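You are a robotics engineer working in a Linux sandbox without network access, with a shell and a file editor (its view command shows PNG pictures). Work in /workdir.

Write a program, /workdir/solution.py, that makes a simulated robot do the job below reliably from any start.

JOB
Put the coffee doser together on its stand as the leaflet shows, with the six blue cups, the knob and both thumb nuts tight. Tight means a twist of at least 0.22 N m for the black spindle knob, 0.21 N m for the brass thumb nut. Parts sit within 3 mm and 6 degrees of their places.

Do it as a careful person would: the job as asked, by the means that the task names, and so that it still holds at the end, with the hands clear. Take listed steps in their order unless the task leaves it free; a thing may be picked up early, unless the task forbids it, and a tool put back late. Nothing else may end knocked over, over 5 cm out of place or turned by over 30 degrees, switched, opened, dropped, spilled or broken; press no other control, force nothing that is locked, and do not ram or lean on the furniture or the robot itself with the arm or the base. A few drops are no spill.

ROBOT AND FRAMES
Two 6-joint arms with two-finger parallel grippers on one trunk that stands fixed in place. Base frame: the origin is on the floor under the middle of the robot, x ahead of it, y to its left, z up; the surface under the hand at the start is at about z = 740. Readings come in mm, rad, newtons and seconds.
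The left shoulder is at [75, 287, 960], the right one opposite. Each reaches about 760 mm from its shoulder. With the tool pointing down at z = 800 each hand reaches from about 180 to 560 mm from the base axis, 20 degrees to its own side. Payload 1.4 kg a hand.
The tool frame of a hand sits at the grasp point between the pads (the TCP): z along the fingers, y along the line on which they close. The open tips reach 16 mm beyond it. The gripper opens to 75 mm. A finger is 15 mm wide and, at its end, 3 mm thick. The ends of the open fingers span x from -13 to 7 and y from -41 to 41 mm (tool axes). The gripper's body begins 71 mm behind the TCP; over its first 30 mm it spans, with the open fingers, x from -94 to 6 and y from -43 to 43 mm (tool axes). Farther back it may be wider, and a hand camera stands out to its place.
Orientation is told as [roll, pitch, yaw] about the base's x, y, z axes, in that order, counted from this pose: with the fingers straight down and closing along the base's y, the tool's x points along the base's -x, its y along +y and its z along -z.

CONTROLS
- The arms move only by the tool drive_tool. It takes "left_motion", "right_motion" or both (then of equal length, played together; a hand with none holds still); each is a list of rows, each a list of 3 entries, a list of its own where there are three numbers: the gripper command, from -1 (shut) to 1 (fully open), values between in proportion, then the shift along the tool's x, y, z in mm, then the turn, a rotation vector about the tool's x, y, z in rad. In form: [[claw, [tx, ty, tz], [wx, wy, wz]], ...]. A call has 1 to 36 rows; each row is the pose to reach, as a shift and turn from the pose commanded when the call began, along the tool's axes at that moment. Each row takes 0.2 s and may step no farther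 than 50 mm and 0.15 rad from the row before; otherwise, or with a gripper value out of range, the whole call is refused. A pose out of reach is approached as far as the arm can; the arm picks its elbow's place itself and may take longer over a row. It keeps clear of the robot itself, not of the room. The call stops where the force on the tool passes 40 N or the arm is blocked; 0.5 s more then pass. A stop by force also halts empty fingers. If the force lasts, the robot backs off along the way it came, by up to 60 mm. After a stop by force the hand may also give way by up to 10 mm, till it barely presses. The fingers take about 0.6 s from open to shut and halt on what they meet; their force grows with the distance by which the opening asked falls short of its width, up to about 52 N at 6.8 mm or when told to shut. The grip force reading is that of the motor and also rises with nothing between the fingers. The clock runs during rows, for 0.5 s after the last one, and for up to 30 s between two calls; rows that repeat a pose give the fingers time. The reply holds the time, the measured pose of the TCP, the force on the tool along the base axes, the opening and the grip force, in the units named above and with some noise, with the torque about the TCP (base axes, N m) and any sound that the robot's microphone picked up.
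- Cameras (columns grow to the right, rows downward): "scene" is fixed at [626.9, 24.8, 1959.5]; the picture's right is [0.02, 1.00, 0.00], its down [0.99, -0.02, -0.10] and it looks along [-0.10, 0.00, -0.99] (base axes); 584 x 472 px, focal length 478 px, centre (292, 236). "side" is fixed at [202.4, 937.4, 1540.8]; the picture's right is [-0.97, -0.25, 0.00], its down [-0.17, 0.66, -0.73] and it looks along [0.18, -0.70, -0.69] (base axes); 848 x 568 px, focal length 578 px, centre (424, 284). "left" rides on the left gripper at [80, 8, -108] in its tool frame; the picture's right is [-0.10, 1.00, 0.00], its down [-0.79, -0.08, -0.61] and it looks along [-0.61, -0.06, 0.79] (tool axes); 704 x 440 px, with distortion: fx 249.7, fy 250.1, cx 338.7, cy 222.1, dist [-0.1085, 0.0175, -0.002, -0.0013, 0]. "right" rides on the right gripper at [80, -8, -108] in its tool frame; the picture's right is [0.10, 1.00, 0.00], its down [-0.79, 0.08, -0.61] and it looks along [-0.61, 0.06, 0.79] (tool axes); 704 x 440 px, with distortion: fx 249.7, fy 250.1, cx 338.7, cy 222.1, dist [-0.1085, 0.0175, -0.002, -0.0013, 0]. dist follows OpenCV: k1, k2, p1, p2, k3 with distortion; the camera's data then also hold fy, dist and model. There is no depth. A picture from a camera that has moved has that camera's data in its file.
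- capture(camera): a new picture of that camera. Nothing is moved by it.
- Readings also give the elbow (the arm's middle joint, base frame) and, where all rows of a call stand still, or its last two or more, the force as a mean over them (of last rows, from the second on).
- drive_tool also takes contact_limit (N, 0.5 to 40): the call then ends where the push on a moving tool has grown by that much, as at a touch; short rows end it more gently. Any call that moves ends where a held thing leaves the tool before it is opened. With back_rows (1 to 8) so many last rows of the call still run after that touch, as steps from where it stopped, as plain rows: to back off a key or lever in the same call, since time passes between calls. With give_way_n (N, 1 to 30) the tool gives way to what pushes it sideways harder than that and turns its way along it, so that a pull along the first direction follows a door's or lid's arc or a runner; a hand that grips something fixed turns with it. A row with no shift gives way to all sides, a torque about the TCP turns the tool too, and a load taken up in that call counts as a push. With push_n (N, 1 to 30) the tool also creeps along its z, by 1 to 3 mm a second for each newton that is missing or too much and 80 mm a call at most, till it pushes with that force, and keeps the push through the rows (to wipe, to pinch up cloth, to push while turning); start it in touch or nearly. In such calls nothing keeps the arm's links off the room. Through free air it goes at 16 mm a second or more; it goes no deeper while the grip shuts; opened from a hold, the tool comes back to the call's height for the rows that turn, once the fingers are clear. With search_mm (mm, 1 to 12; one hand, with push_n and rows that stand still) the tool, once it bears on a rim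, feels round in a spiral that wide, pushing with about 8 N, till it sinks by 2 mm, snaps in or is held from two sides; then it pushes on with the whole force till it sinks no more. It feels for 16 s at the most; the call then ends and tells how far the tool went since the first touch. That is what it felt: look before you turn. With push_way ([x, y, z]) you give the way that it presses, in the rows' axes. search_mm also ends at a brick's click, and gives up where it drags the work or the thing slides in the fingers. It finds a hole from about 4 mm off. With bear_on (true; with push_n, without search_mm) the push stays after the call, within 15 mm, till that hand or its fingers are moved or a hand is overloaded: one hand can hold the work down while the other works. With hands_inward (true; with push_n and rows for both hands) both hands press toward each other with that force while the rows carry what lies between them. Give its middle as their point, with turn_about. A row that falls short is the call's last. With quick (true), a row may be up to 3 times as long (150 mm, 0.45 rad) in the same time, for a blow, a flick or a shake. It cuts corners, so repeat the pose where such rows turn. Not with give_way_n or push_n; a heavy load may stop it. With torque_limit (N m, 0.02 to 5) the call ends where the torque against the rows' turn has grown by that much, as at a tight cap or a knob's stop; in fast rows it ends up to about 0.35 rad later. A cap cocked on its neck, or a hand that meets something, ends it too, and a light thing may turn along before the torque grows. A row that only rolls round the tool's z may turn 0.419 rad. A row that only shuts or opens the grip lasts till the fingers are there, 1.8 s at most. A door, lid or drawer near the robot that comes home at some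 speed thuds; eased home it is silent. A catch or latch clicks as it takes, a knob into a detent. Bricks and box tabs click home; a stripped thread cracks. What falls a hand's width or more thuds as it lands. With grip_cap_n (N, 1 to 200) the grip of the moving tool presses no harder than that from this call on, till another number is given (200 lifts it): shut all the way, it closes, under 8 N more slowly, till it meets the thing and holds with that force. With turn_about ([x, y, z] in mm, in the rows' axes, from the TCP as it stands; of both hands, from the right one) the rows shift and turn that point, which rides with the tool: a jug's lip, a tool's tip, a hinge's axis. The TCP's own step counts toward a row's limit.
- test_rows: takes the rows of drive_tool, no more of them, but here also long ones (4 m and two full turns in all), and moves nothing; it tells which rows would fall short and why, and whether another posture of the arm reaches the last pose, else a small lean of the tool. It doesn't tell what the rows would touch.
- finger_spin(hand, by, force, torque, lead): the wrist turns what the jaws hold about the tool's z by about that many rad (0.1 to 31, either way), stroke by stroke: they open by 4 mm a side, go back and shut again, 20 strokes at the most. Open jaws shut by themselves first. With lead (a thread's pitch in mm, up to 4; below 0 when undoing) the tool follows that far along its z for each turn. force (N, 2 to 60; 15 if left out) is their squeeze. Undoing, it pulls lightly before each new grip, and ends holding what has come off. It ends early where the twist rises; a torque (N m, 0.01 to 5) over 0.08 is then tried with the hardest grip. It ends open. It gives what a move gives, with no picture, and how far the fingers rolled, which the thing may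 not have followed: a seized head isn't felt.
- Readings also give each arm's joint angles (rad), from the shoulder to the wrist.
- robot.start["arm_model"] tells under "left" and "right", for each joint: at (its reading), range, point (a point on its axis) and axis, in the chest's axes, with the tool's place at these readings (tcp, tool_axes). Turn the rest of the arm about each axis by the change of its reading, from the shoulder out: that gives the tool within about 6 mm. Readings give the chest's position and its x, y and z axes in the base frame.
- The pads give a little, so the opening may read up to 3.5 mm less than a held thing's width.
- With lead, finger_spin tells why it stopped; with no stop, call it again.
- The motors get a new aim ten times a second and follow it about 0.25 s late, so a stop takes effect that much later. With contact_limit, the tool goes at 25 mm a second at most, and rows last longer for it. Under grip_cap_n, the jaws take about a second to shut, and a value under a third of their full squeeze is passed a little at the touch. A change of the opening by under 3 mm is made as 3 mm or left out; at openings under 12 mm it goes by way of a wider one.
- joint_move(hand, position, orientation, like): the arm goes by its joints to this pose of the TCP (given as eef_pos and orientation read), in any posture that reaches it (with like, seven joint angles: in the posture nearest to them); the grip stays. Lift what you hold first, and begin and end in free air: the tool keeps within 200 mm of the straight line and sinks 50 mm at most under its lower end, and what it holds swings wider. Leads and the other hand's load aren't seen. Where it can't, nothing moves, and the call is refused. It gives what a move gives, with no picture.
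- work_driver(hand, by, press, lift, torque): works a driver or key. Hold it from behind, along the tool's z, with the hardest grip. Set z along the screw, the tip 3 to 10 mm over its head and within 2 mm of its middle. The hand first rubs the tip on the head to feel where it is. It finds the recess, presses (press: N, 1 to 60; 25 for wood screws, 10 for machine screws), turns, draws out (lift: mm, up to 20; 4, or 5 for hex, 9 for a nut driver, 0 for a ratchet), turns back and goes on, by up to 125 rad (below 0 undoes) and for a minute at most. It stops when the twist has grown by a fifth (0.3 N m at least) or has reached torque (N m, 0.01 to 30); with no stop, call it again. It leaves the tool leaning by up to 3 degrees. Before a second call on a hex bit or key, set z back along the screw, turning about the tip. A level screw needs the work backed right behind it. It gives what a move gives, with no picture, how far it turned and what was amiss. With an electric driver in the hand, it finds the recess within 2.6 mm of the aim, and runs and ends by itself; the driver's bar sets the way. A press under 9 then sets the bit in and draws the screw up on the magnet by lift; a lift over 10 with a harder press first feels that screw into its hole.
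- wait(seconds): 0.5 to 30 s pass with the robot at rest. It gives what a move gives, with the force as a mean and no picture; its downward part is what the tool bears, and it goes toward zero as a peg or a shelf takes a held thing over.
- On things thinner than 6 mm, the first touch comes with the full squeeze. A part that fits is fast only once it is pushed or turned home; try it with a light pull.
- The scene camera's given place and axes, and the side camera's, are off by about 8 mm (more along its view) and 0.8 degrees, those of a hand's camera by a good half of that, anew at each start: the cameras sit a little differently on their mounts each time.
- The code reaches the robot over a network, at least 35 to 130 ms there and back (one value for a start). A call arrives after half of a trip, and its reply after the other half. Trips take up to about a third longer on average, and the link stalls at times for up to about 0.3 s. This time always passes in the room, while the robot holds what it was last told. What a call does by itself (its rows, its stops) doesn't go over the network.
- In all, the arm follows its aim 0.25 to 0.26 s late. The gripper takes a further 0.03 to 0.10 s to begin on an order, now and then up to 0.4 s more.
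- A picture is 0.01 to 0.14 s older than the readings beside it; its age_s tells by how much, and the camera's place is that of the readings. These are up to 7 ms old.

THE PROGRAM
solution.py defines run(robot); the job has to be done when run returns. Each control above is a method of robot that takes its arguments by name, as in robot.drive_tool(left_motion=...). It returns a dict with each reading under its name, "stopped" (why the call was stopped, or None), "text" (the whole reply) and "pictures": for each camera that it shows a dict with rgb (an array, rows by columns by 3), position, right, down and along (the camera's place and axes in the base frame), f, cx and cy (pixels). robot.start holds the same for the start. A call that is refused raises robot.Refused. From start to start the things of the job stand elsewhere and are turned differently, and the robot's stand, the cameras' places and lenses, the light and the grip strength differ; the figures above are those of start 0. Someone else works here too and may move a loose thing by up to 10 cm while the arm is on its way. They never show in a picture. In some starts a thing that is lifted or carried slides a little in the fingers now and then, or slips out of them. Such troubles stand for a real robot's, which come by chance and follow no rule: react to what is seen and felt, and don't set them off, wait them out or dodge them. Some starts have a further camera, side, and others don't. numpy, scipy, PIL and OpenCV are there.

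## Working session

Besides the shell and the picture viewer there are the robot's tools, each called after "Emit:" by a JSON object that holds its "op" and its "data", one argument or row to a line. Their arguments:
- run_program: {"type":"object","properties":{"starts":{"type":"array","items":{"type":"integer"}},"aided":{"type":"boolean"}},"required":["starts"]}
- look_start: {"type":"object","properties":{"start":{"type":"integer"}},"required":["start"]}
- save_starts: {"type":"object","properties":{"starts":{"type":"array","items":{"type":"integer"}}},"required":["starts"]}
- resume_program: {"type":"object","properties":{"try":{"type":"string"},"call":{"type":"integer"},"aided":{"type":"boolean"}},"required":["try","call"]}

Start 0 reads:
t: 0.0
left_eef_pos: [250.3, 106.8, 1014.4]
left_orientation: [-0.007, 0.003, -0.005]
left_ft_force: [-0.3, 0.4, -0.1]
left_moment: [0.02, -0.02, 0.01]
left_finger_gap: 74.9
left_grasp_force: 0.0
left_joint angles: [0.686, 0.127, 0.0, 1.553, 1.459, 1.564, 0.682]
left_elbow: [100.8, 265.9, 1222.0]
right_eef_pos: [301.6, -139.6, 1014.9]
right_orientation: [0.008, 0.0, 0.006]
right_ft_force: [-0.4, -0.1, -0.5]
right_moment: [0.01, 0.01, 0.02]
right_finger_gap: 74.9
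right_grasp_force: 0.0
right_joint angles: [0.506, 0.218, 0.0, 1.445, 1.475, 1.562, 0.503]
right_elbow: [128.0, -262.0, 1218.0]
chest position: [-0.1, 0.1, 960.1]
chest axes: [[1.0, 0.0004, 0.0], [-0.0004, 1.0, 0.0], [0.0, 0.0, 1.0]]
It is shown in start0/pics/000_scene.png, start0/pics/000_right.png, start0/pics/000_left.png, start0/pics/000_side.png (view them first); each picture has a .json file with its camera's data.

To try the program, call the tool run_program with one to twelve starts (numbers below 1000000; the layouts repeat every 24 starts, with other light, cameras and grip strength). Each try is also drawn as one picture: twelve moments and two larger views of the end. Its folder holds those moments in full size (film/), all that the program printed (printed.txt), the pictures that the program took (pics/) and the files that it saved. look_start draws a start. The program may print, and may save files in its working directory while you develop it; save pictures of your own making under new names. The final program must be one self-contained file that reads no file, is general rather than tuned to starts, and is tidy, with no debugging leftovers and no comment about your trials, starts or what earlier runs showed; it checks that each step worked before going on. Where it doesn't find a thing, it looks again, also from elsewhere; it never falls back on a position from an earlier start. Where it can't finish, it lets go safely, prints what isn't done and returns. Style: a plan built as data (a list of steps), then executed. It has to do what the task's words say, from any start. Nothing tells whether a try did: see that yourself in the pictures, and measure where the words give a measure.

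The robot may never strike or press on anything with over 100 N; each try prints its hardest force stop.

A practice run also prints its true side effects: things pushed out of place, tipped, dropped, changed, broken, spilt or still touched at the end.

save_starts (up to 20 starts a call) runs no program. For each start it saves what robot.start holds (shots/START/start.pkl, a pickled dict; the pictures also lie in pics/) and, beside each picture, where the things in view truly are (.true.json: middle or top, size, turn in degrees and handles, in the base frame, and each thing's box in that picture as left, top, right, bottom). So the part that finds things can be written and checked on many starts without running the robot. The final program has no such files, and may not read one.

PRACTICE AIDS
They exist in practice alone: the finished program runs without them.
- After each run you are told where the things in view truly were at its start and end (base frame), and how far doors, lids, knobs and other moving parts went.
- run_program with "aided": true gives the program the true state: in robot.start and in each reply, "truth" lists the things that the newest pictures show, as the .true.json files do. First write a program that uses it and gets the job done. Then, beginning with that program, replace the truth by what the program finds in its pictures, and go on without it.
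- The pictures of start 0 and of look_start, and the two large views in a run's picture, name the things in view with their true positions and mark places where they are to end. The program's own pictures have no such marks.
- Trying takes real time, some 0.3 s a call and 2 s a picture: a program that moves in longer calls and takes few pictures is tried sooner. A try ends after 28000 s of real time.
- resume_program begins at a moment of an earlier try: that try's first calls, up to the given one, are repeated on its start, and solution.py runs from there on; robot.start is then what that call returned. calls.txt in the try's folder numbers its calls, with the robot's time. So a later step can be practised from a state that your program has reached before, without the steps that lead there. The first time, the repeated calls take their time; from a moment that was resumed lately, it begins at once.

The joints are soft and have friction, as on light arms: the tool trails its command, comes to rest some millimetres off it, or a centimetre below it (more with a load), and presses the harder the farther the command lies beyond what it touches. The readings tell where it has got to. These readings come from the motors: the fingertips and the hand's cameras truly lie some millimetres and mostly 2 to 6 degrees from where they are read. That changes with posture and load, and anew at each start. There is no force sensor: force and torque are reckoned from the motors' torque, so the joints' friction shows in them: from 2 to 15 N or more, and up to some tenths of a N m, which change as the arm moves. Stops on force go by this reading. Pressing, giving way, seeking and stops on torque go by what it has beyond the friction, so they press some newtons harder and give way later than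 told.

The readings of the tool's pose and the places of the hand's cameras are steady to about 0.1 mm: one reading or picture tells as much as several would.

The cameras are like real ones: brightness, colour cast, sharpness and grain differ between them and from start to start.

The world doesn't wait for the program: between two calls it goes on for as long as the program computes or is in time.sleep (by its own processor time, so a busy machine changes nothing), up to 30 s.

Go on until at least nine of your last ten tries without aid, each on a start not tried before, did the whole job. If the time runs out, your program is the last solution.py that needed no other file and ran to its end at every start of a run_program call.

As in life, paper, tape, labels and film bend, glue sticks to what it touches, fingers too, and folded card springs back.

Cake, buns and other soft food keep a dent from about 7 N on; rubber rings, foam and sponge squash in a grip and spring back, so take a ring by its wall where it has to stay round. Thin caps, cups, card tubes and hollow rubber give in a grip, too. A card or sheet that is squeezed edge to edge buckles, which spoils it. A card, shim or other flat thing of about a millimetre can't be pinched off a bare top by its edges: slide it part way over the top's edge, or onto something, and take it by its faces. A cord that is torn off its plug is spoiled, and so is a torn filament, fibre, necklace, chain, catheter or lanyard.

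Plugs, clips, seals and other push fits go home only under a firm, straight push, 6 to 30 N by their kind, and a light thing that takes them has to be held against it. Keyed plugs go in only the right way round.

```bash
cd /workdir; ls -laR . | head -60; nproc; free -g; python3 -V; python3 -c "import cv2, scipy, numpy; print(cv2.__version__, scipy.__version__, numpy.__version__)"; pip list 2>/dev/null
```

```text
.:
total 16
drwxr-xr-x  4 agent agent 4096 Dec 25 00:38 .
drwxr-xr-x 22 root  root  4096 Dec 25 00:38 ..
drwxr-xr-x  2 agent agent 4096 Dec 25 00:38 pics
drwxr-xr-x  3 agent agent 4096 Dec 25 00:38 start0

./pics:
total 8
drwxr-xr-x 2 agent agent 4096 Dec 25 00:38 .
drwxr-xr-x 4 agent agent 4096 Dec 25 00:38 ..

./start0:
total 12
drwxr-xr-x 3 agent agent 4096 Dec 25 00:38 .
drwxr-xr-x 4 agent agent 4096 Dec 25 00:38 ..
drwxr-xr-x 2 agent agent 4096 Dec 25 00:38 pics

./start0/pics:
total 1952
drwxr-xr-x 2 agent agent   4096 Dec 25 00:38 .
drwxr-xr-x 3 agent agent   4096 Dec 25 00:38 ..
-rw-r--r-- 1 agent agent    275 Jan  1  1970 000_left.json
-rw-r--r-- 1 agent agent 444848 Jan  1  1970 000_left.png
-rw-r--r-- 1 agent agent    274 Jan  1  1970 000_right.json
-rw-r--r-- 1 agent agent 471626 Jan  1  1970 000_right.png
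-rw-r--r-- 1 agent agent    194 Jan  1  1970 000_scene.json
-rw-r--r-- 1 agent agent 371130 Jan  1  1970 000_scene.png
-rw-r--r-- 1 agent agent    197 Jan  1  1970 000_side.json
-rw-r--r-- 1 agent agent 678734 Jan  1  1970 000_side.png
2
               total        used        free      shared  buff/cache   available
Mem:               3           0           3           0           0           3
Swap:              0           0           0
Python 3.13.15
4.12.0 1.16.1 2.3.5
```

View /workdir/start0/pics/000_scene.png

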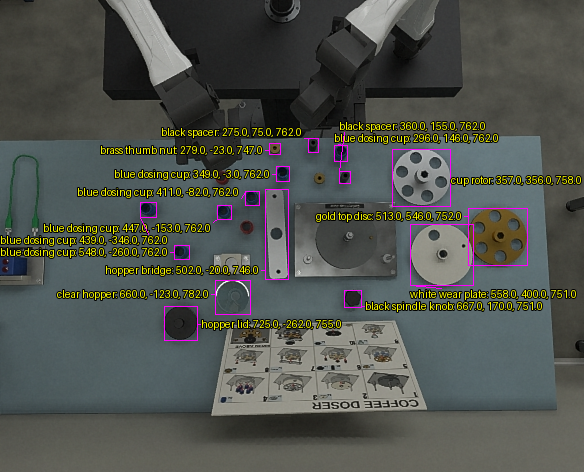

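View /workdir/start0/pics/000_side.png

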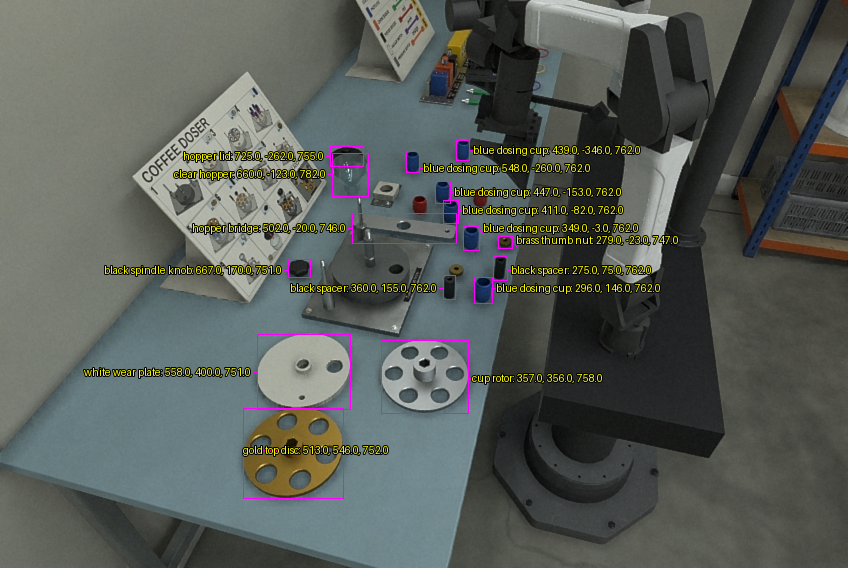

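View /workdir/start0/pics/000_left.png

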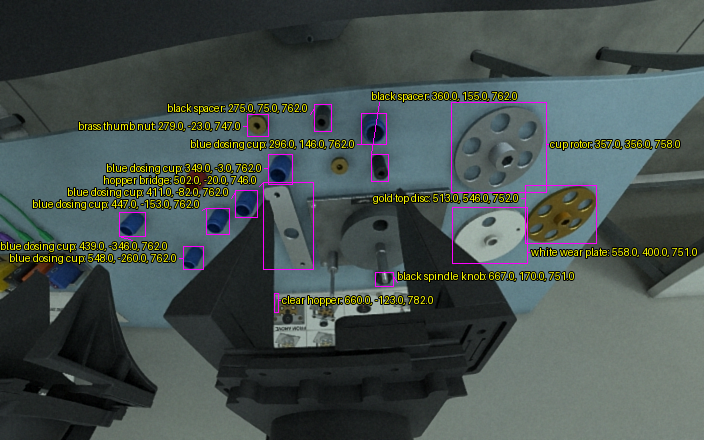

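View /workdir/start0/pics/000_right.png

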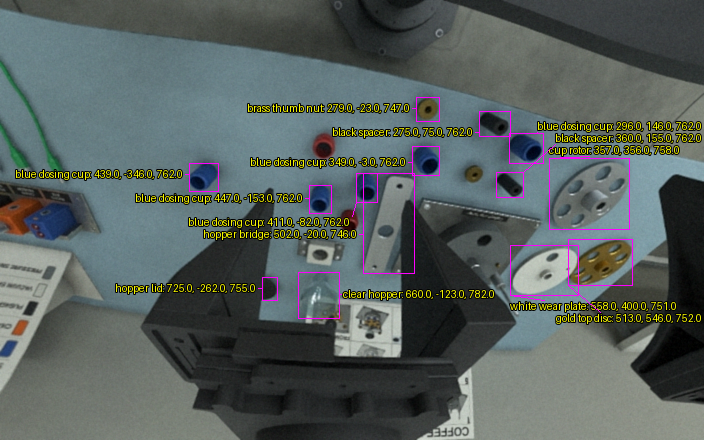

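Emit:
{"op": "save_starts", "data": {
  "starts": [0,1,2,3,4,5,6,7,8,9,10,11]
}}

```text
shots/0: start.pkl, pics/000_scene.true.json, pics/000_right.true.json, pics/000_left.true.json, pics/000_side.true.json
shots/1: start.pkl, pics/000_scene.true.json, pics/000_right.true.json, pics/000_left.true.json, pics/000_side.true.json
shots/2: start.pkl, pics/000_scene.true.json, pics/000_right.true.json, pics/000_left.true.json, pics/000_side.true.json
shots/3: start.pkl, pics/000_scene.true.json, pics/000_right.true.json, pics/000_left.true.json, pics/000_side.true.json
shots/4: start.pkl, pics/000_scene.true.json, pics/000_right.true.json, pics/000_left.true.json, pics/000_side.true.json
shots/5: start.pkl, pics/000_scene.true.json, pics/000_right.true.json, pics/000_left.true.json, pics/000_side.true.json
shots/6: start.pkl, pics/000_scene.true.json, pics/000_right.true.json, pics/000_left.true.json, pics/000_side.true.json
shots/7: start.pkl, pics/000_scene.true.json, pics/000_right.true.json, pics/000_left.true.json, pics/000_side.true.json
shots/8: start.pkl, pics/000_scene.true.json, pics/000_right.true.json, pics/000_left.true.json, pics/000_side.true.json
shots/9: start.pkl, pics/000_scene.true.json, pics/000_right.true.json, pics/000_left.true.json, pics/000_side.true.json
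shots/10: start.pkl, pics/000_scene.true.json, pics/000_right.true.json, pics/000_left.true.json, pics/000_side.true.json
shots/11: start.pkl, pics/000_scene.true.json, pics/000_right.true.json, pics/000_left.true.json, pics/000_side.true.json
```

```bash
cd /workdir; cat start0/pics/*.json; ls -R . | head -80
```

```text
{"position": [171.1, 115.1, 1122.2], "right": [0.1024, 0.9947, -0.0062], "down": [0.788, -0.0773, 0.6108], "along": [0.607, -0.0674, -0.7918], "f": 249.7, "cx": 338.7, "cy": 222.1, "fy": 250.1, "dist": [-0.1085, 0.0175, -0.002, -0.0013, 0], "model": "radial", "age_s": 0.019}{"position": [221.1, -149.5, 1123.3], "right": [-0.1018, 0.9947, 0.0102], "down": [0.7866, 0.0744, 0.6131], "along": [0.6091, 0.0704, -0.79], "f": 249.7, "cx": 338.7, "cy": 222.1, "fy": 250.1, "dist": [-0.1085, 0.0175, -0.002, -0.0013, 0], "model": "radial", "age_s": 0.046}{"position": [626.9, 24.8, 1959.5], "right": [0.0186, 0.9998, 0.0], "down": [0.9945, -0.0185, -0.1033], "along": [-0.1033, 0.0019, -0.9946], "f": 477.5, "cx": 292.0, "cy": 236.0, "age_s": 0.058}{"position": [202.4, 937.4, 1540.8], "right": [-0.9671, -0.2544, 0.0], "down": [-0.1748, 0.6647, -0.7264], "along": [0.1848, -0.7025, -0.6873], "f": 577.7, "cx": 424.0, "cy": 284.0, "age_s": 0.101}.:
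pics
shots
start0

./pics:

./shots:
0
1
10
11
2
3
4
5
6
7
8
9

./shots/0:
pics
start.pkl

./shots/0/pics:
000_left.json
000_left.png
000_left.true.json
000_right.json
000_right.png
000_right.true.json
000_scene.json
000_scene.png
000_scene.true.json
000_side.json
000_side.png
000_side.true.json

./shots/1:
pics
start.pkl

./shots/1/pics:
000_left.json
000_left.png
000_left.true.json
000_right.json
000_right.png
000_right.true.json
000_scene.json
000_scene.png
000_scene.true.json
000_side.json
000_side.png
000_side.true.json

./shots/10:
pics
start.pkl

./shots/10/pics:
000_left.json
000_left.png
000_left.true.json
000_right.json
000_right.png
000_right.true.json
000_scene.json
000_scene.png
000_scene.true.json
000_side.json
000_side.png
000_side.true.json

./shots/11:
pics
start.pkl

./shots/11/pics:
```

```bash
cd /workdir; cat shots/0/pics/000_scene.true.json; echo; python3 -c "
import pickle
d=pickle.load(open('shots/0/start.pkl','rb'))
for k,v in d.items():
    if k=='pictures':
        for c,p in v.items():
            print(c,{a:(b if a!='rgb' else b.shape) for a,b in p.items()})
    else: print(k,':',v)
"
```

```text
{"time_s": 0.0, "things": [{"name": "white wear plate", "centre": [558.0, 400.0, 751.0], "size": [156.0, 156.0, 22.0], "yaw": -70.0, "tilt": 0, "foot_top_z": [740.0, 762.0], "box": [410, 224, 473, 285]}, {"name": "cup rotor", "centre": [357.0, 356.0, 758.0], "size": [148.0, 148.0, 36.0], "yaw": -76.0, "tilt": 0, "foot_top_z": [740.0, 776.0], "box": [392, 149, 450, 206]}, {"name": "blue dosing cup", "centre": [296.0, 146.0, 762.0], "size": [33.0, 33.0, 44.0], "yaw": -45.0, "tilt": 0, "foot_top_z": [740.0, 784.0], "box": [334, 145, 347, 161]}, {"name": "blue dosing cup", "centre": [548.0, -260.0, 762.0], "size": [33.0, 33.0, 44.0], "yaw": 94.0, "tilt":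 0, "foot_top_z": [740.0, 784.0], "box": [174, 245, 189, 259]}, {"name": "blue dosing cup", "centre": [447.0, -153.0, 762.0], "size": [33.0, 33.0, 44.0], "yaw": 161.0, "tilt": 0, "foot_top_z": [740.0, 784.0], "box": [217, 205, 231, 219]}, {"name": "blue dosing cup", "centre": [349.0, -3.0, 762.0], "size": [33.0, 33.0, 44.0], "yaw": -54.0, "tilt": 0, "foot_top_z": [740.0, 784.0], "box": [276, 166, 289, 181]}, {"name": "blue dosing cup", "centre": [411.0, -82.0, 762.0], "size": [33.0, 33.0, 44.0], "yaw": 4.0, "tilt": 0, "foot_top_z": [740.0, 784.0], "box": [245, 191, 259, 205]}, {"name": "blue dosing cup", "centre": [439.0, -346.0, 762.0], "size": [33.0, 33.0, 44.0], "yaw": 157.0, "tilt": 0, "foot_top_z": [740.0, 784.0], "box": [140, 202, 156, 217]}, {"name": "gold top disc", "centre": [513.0, 546.0, 752.0], "size": [148.0, 148.0, 24.0], "yaw": -85.0, "tilt": 0, "foot_top_z": [740.0, 764.0], "box": [468, 208, 527, 265]}, {"name": "black spacer", "centre": [360.0, 155.0, 762.0], "size": [22.0, 22.0, 45.0], "yaw": 34.0, "tilt": 0, "foot_top_z": [740.0, 785.0], "box": [339, 171, 350, 183]}, {"name": "black spacer", "centre": [275.0, 75.0, 762.0], "size": [22.0, 22.0, 45.0], "yaw": -4.0, "tilt": 0, "foot_top_z": [740.0, 785.0], "box": [308, 138, 318, 152]}, {"name": "hopper bridge", "centre": [502.0, -20.0, 746.0], "size": [228.0, 46.0, 12.0], "yaw": 3.0, "tilt": 0, "foot_top_z": [740.0, 752.0], "box": [265, 189, 288, 279]}, {"name": "clear hopper", "centre": [660.0, -123.0, 782.0], "size": [81.0, 81.0, 84.0], "yaw": -93.0, "tilt": 0, "foot_top_z": [740.0, 824.0], "box": [215, 280, 250, 314]}, {"name": "hopper lid", "centre": [725.0, -262.0, 755.0], "size": [84.0, 84.0, 31.0], "yaw": -141.0, "tilt": 0, "foot_top_z": [740.0, 771.0], "box": [164, 306, 197, 340]}, {"name": "black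 spindle knob", "centre": [667.0, 170.0, 751.0], "size": [41.0, 41.0, 22.0], "yaw": -48.0, "tilt": 0, "foot_top_z": [740.0, 762.0], "box": [344, 290, 361, 307]}, {"name": "brass thumb nut", "centre": [279.0, -23.0, 747.0], "size": [28.0, 28.0, 15.0], "yaw": 128.0, "tilt": 0, "foot_top_z": [740.0, 755.0], "box": [269, 143, 280, 154]}]}
stopped : None
text : t: 0.0
left_eef_pos: [250.3, 106.8, 1014.4]
left_orientation: [-0.007, 0.003, -0.005]
left_ft_force: [-0.3, 0.4, -0.1]
left_moment: [0.02, -0.02, 0.01]
left_finger_gap: 74.9
left_grasp_force: 0.0
left_joint angles: [0.686, 0.127, 0.0, 1.553, 1.459, 1.564, 0.682]
left_elbow: [100.8, 265.9, 1222.0]
right_eef_pos: [301.6, -139.6, 1014.9]
right_orientation: [0.008, 0.0, 0.006]
right_ft_force: [-0.4, -0.1, -0.5]
right_moment: [0.01, 0.01, 0.02]
right_finger_gap: 74.9
right_grasp_force: 0.0
right_joint angles: [0.506, 0.218, 0.0, 1.445, 1.475, 1.562, 0.503]
right_elbow: [128.0, -262.0, 1218.0]
chest position: [-0.1, 0.1, 960.1]
chest axes: [[1.0, 0.0004, 0.0], [-0.0004, 1.0, 0.0], [0.0, 0.0, 1.0]]
t : 0.0
left_eef_pos : [250.3, 106.8, 1014.4]
left_orientation : [-0.007, 0.003, -0.005]
left_ft_force : [-0.3, 0.4, -0.1]
left_moment : [0.02, -0.02, 0.01]
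left_finger_gap : 74.9
left_grasp_force : 0.0
left_joint angles : [0.686, 0.127, 0.0, 1.553, 1.459, 1.564, 0.682]
left_elbow : [100.8, 265.9, 1222.0]
right_eef_pos : [301.6, -139.6, 1014.9]
right_orientation : [0.008, 0.0, 0.006]
right_ft_force : [-0.4, -0.1, -0.5]
right_moment : [0.01, 0.01, 0.02]
right_finger_gap : 74.9
right_grasp_force : 0.0
right_joint angles : [0.506, 0.218, 0.0, 1.445, 1.475, 1.562, 0.503]
right_elbow : [128.0, -262.0, 1218.0]
chest position : [-0.1, 0.1, 960.1]
chest axes : [[1.0, 0.0004, 0.0], [-0.0004, 1.0, 0.0], [0.0, 0.0, 1.0]]
scene {'position': array([ 626.9,   24.8, 1959.5]), 'right': array([0.0186, 0.9998, 0.    ]), 'down': array([ 0.9945, -0.0185, -0.1033]), 'along': array([-0.1033,  0.0019, -0.9946]), 'f': 477.5, 'cx': 292.0, 'cy': 236.0, 'age_s': 0.058, 'rgb': (472, 584, 3)}
right {'position': array([ 221.1, -149.5, 1123.3]), 'right': array([-0.1018,  0.9947,  0.0102]), 'down': array([0.7866, 0.0744, 0.6131]), 'along': array([ 0.6091,  0.0704, -0.79  ]), 'f': 249.7, 'cx': 338.7, 'cy': 222.1, 'fy': 250.1, 'dist': array([-0.1085,  0.0175, -0.002 , -0.0013,  0.    ]), 'model': 'radial', 'age_s': 0.046, 'rgb': (440, 704, 3)}
left {'position': array([ 171.1,  115.1, 1122.2]), 'right': array([ 0.1024,  0.9947, -0.0062]), 'down': array([ 0.788 , -0.0773,  0.6108]), 'along': array([ 0.607 , -0.0674, -0.7918]), 'f': 249.7, 'cx': 338.7, 'cy': 222.1, 'fy': 250.1, 'dist': array([-0.1085,  0.0175, -0.002 , -0.0013,  0.    ]), 'model': 'radial', 'age_s': 0.019, 'rgb': (440, 704, 3)}
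side {'position': array([ 202.4,  937.4, 1540.8]), 'right': array([-0.9671, -0.2544,  0.    ]), 'down': array([-0.1748,  0.6647, -0.7264]), 'along': array([ 0.1848, -0.7025, -0.6873]), 'f': 577.7, 'cx': 424.0, 'cy': 284.0, 'age_s': 0.101, 'rgb': (568, 848, 3)}
arm_model : {'left': {'at': [0.68644, 0.12671, 0.0, 1.55352, 1.45944, 1.56364, 0.68155], 'range': [[-2.58309, 3.01942], [-1.53589, 2.05949], [0.0, 0.0], [0.03491, 3.05433], [-1.53589, 1.53589], [0.03491, 3.10669], [-2.05949, 2.05949]], 'point': [[60.0, 300.0, -40.9], [75.5, 287.3, 0.0], [75.5, 287.3, 0.0], [101.3, 266.2, 261.9], [294.7, 107.7, 294.8], [325.4, 82.6, 220.8], [294.8, 107.4, 185.5]], 'axis': [[0.0, 0.0, -1.0], [0.6337, 0.7736, 0.0], [0.0, 0.0, 0.0], [0.6337, 0.7736, 0.0], [0.6337, 0.7736, 0.0], [0.7736, -0.6337, 0.002], [0.003, 0.0068, 1.0]], 'slides': [False, False, False, False, False, False, False], 'tcp': [250.4, 106.7, 54.6], 'tool_axes': [[-1.0, 0.0048, 0.003], [0.0047, 1.0, -0.0068], [-0.003, -0.0068, -1.0]]}, 'right': {'at': [0.50667, 0.21834, 0.0, 1.44443, 1.47445, 1.56242, 0.50231], 'range': [[-2.58309, 3.01942], [-1.53589, 2.05949], [0.0, 0.0], [0.03491, 3.05433], [-1.53589, 1.53589], [0.03491, 3.10669], [-2.05949, 2.05949]], 'point': [[60.0, -300.0, -40.9], [77.5, -290.3, 0.0], [77.5, -290.3, 0.0], [127.5, -262.5, 257.7], [345.6, -141.5, 295.0], [380.5, -122.2, 221.1], [345.9, -141.0, 185.7]], 'axis': [[0.0, 0.0, 1.0], [-0.4852, 0.8744, 0.0], [0.0, 0.0, 0.0], [-0.4852, 0.8744, 0.0], [-0.4852, 0.8744, 0.0], [-0.8744, -0.4852, -0.0044], [-0.0002, 0.0095, -1.0]], 'slides': [False, False, False, False, False, False, False], 'tcp': [301.9, -140.0, 54.7], 'tool_axes': [[-1.0, -0.0043, 0.0002], [-0.0043, 0.9999, 0.0095], [-0.0002, 0.0095, -1.0]]}}
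```

Emit:
{"op": "save_starts", "data": {
  "starts": [12,13,14,15,16,17,18,19,20,21,22,23]
}}

```text
shots/12: start.pkl, pics/000_scene.true.json, pics/000_right.true.json, pics/000_left.true.json, pics/000_side.true.json
shots/13: start.pkl, pics/000_scene.true.json, pics/000_right.true.json, pics/000_left.true.json, pics/000_side.true.json
shots/14: start.pkl, pics/000_scene.true.json, pics/000_right.true.json, pics/000_left.true.json, pics/000_side.true.json
shots/15: start.pkl, pics/000_scene.true.json, pics/000_right.true.json, pics/000_left.true.json, pics/000_side.true.json
shots/16: start.pkl, pics/000_scene.true.json, pics/000_right.true.json, pics/000_left.true.json, pics/000_side.true.json
shots/17: start.pkl, pics/000_scene.true.json, pics/000_right.true.json, pics/000_left.true.json, pics/000_side.true.json
shots/18: start.pkl, pics/000_scene.true.json, pics/000_right.true.json, pics/000_left.true.json, pics/000_side.true.json
shots/19: start.pkl, pics/000_scene.true.json, pics/000_right.true.json, pics/000_left.true.json, pics/000_side.true.json
shots/20: start.pkl, pics/000_scene.true.json, pics/000_right.true.json, pics/000_left.true.json, pics/000_side.true.json
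shots/21: start.pkl, pics/000_scene.true.json, pics/000_right.true.json, pics/000_left.true.json, pics/000_side.true.json
shots/22: start.pkl, pics/000_scene.true.json, pics/000_right.true.json, pics/000_left.true.json, pics/000_side.true.json
shots/23: start.pkl, pics/000_scene.true.json, pics/000_right.true.json, pics/000_left.true.json, pics/000_side.true.json
```

```bash
cd /workdir; mkdir -p tmp; python3 -c "
from PIL import Image
import numpy as np
for g in range(4):
    ims=[Image.open(f'shots/{s}/pics/000_scene.png') for s in range(g*6,g*6+6)]
    print([i.size for i in ims])
    W=Image.new('RGB',(584*3,472*2))
    for k,i in enumerate(ims): W.paste(i,((k%3)*584,(k//3)*472))
    W.save(f'tmp/scenes{g}.png')
im=Image.open('shots/0/pics/000_scene.png').crop((130,120,550,430)); im.resize((im.width*4,im.height*4),Image.LANCZOS).save('tmp/a.png')
im=Image.open('shots/0/pics/000_side.png').crop((120,60,540,510)); im.resize((im.width*3,im.height*3),Image.LANCZOS).save('tmp/b.png')
"
```

```text
[(584, 472), (584, 472), (584, 472), (584, 472), (584, 472), (584, 472)]
[(584, 472), (584, 472), (584, 472), (584, 472), (584, 472), (584, 472)]
[(584, 472), (584, 472), (584, 472), (584, 472), (584, 472), (584, 472)]
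[(584, 472), (584, 472), (584, 472), (584, 472), (584, 472), (584, 472)]
```

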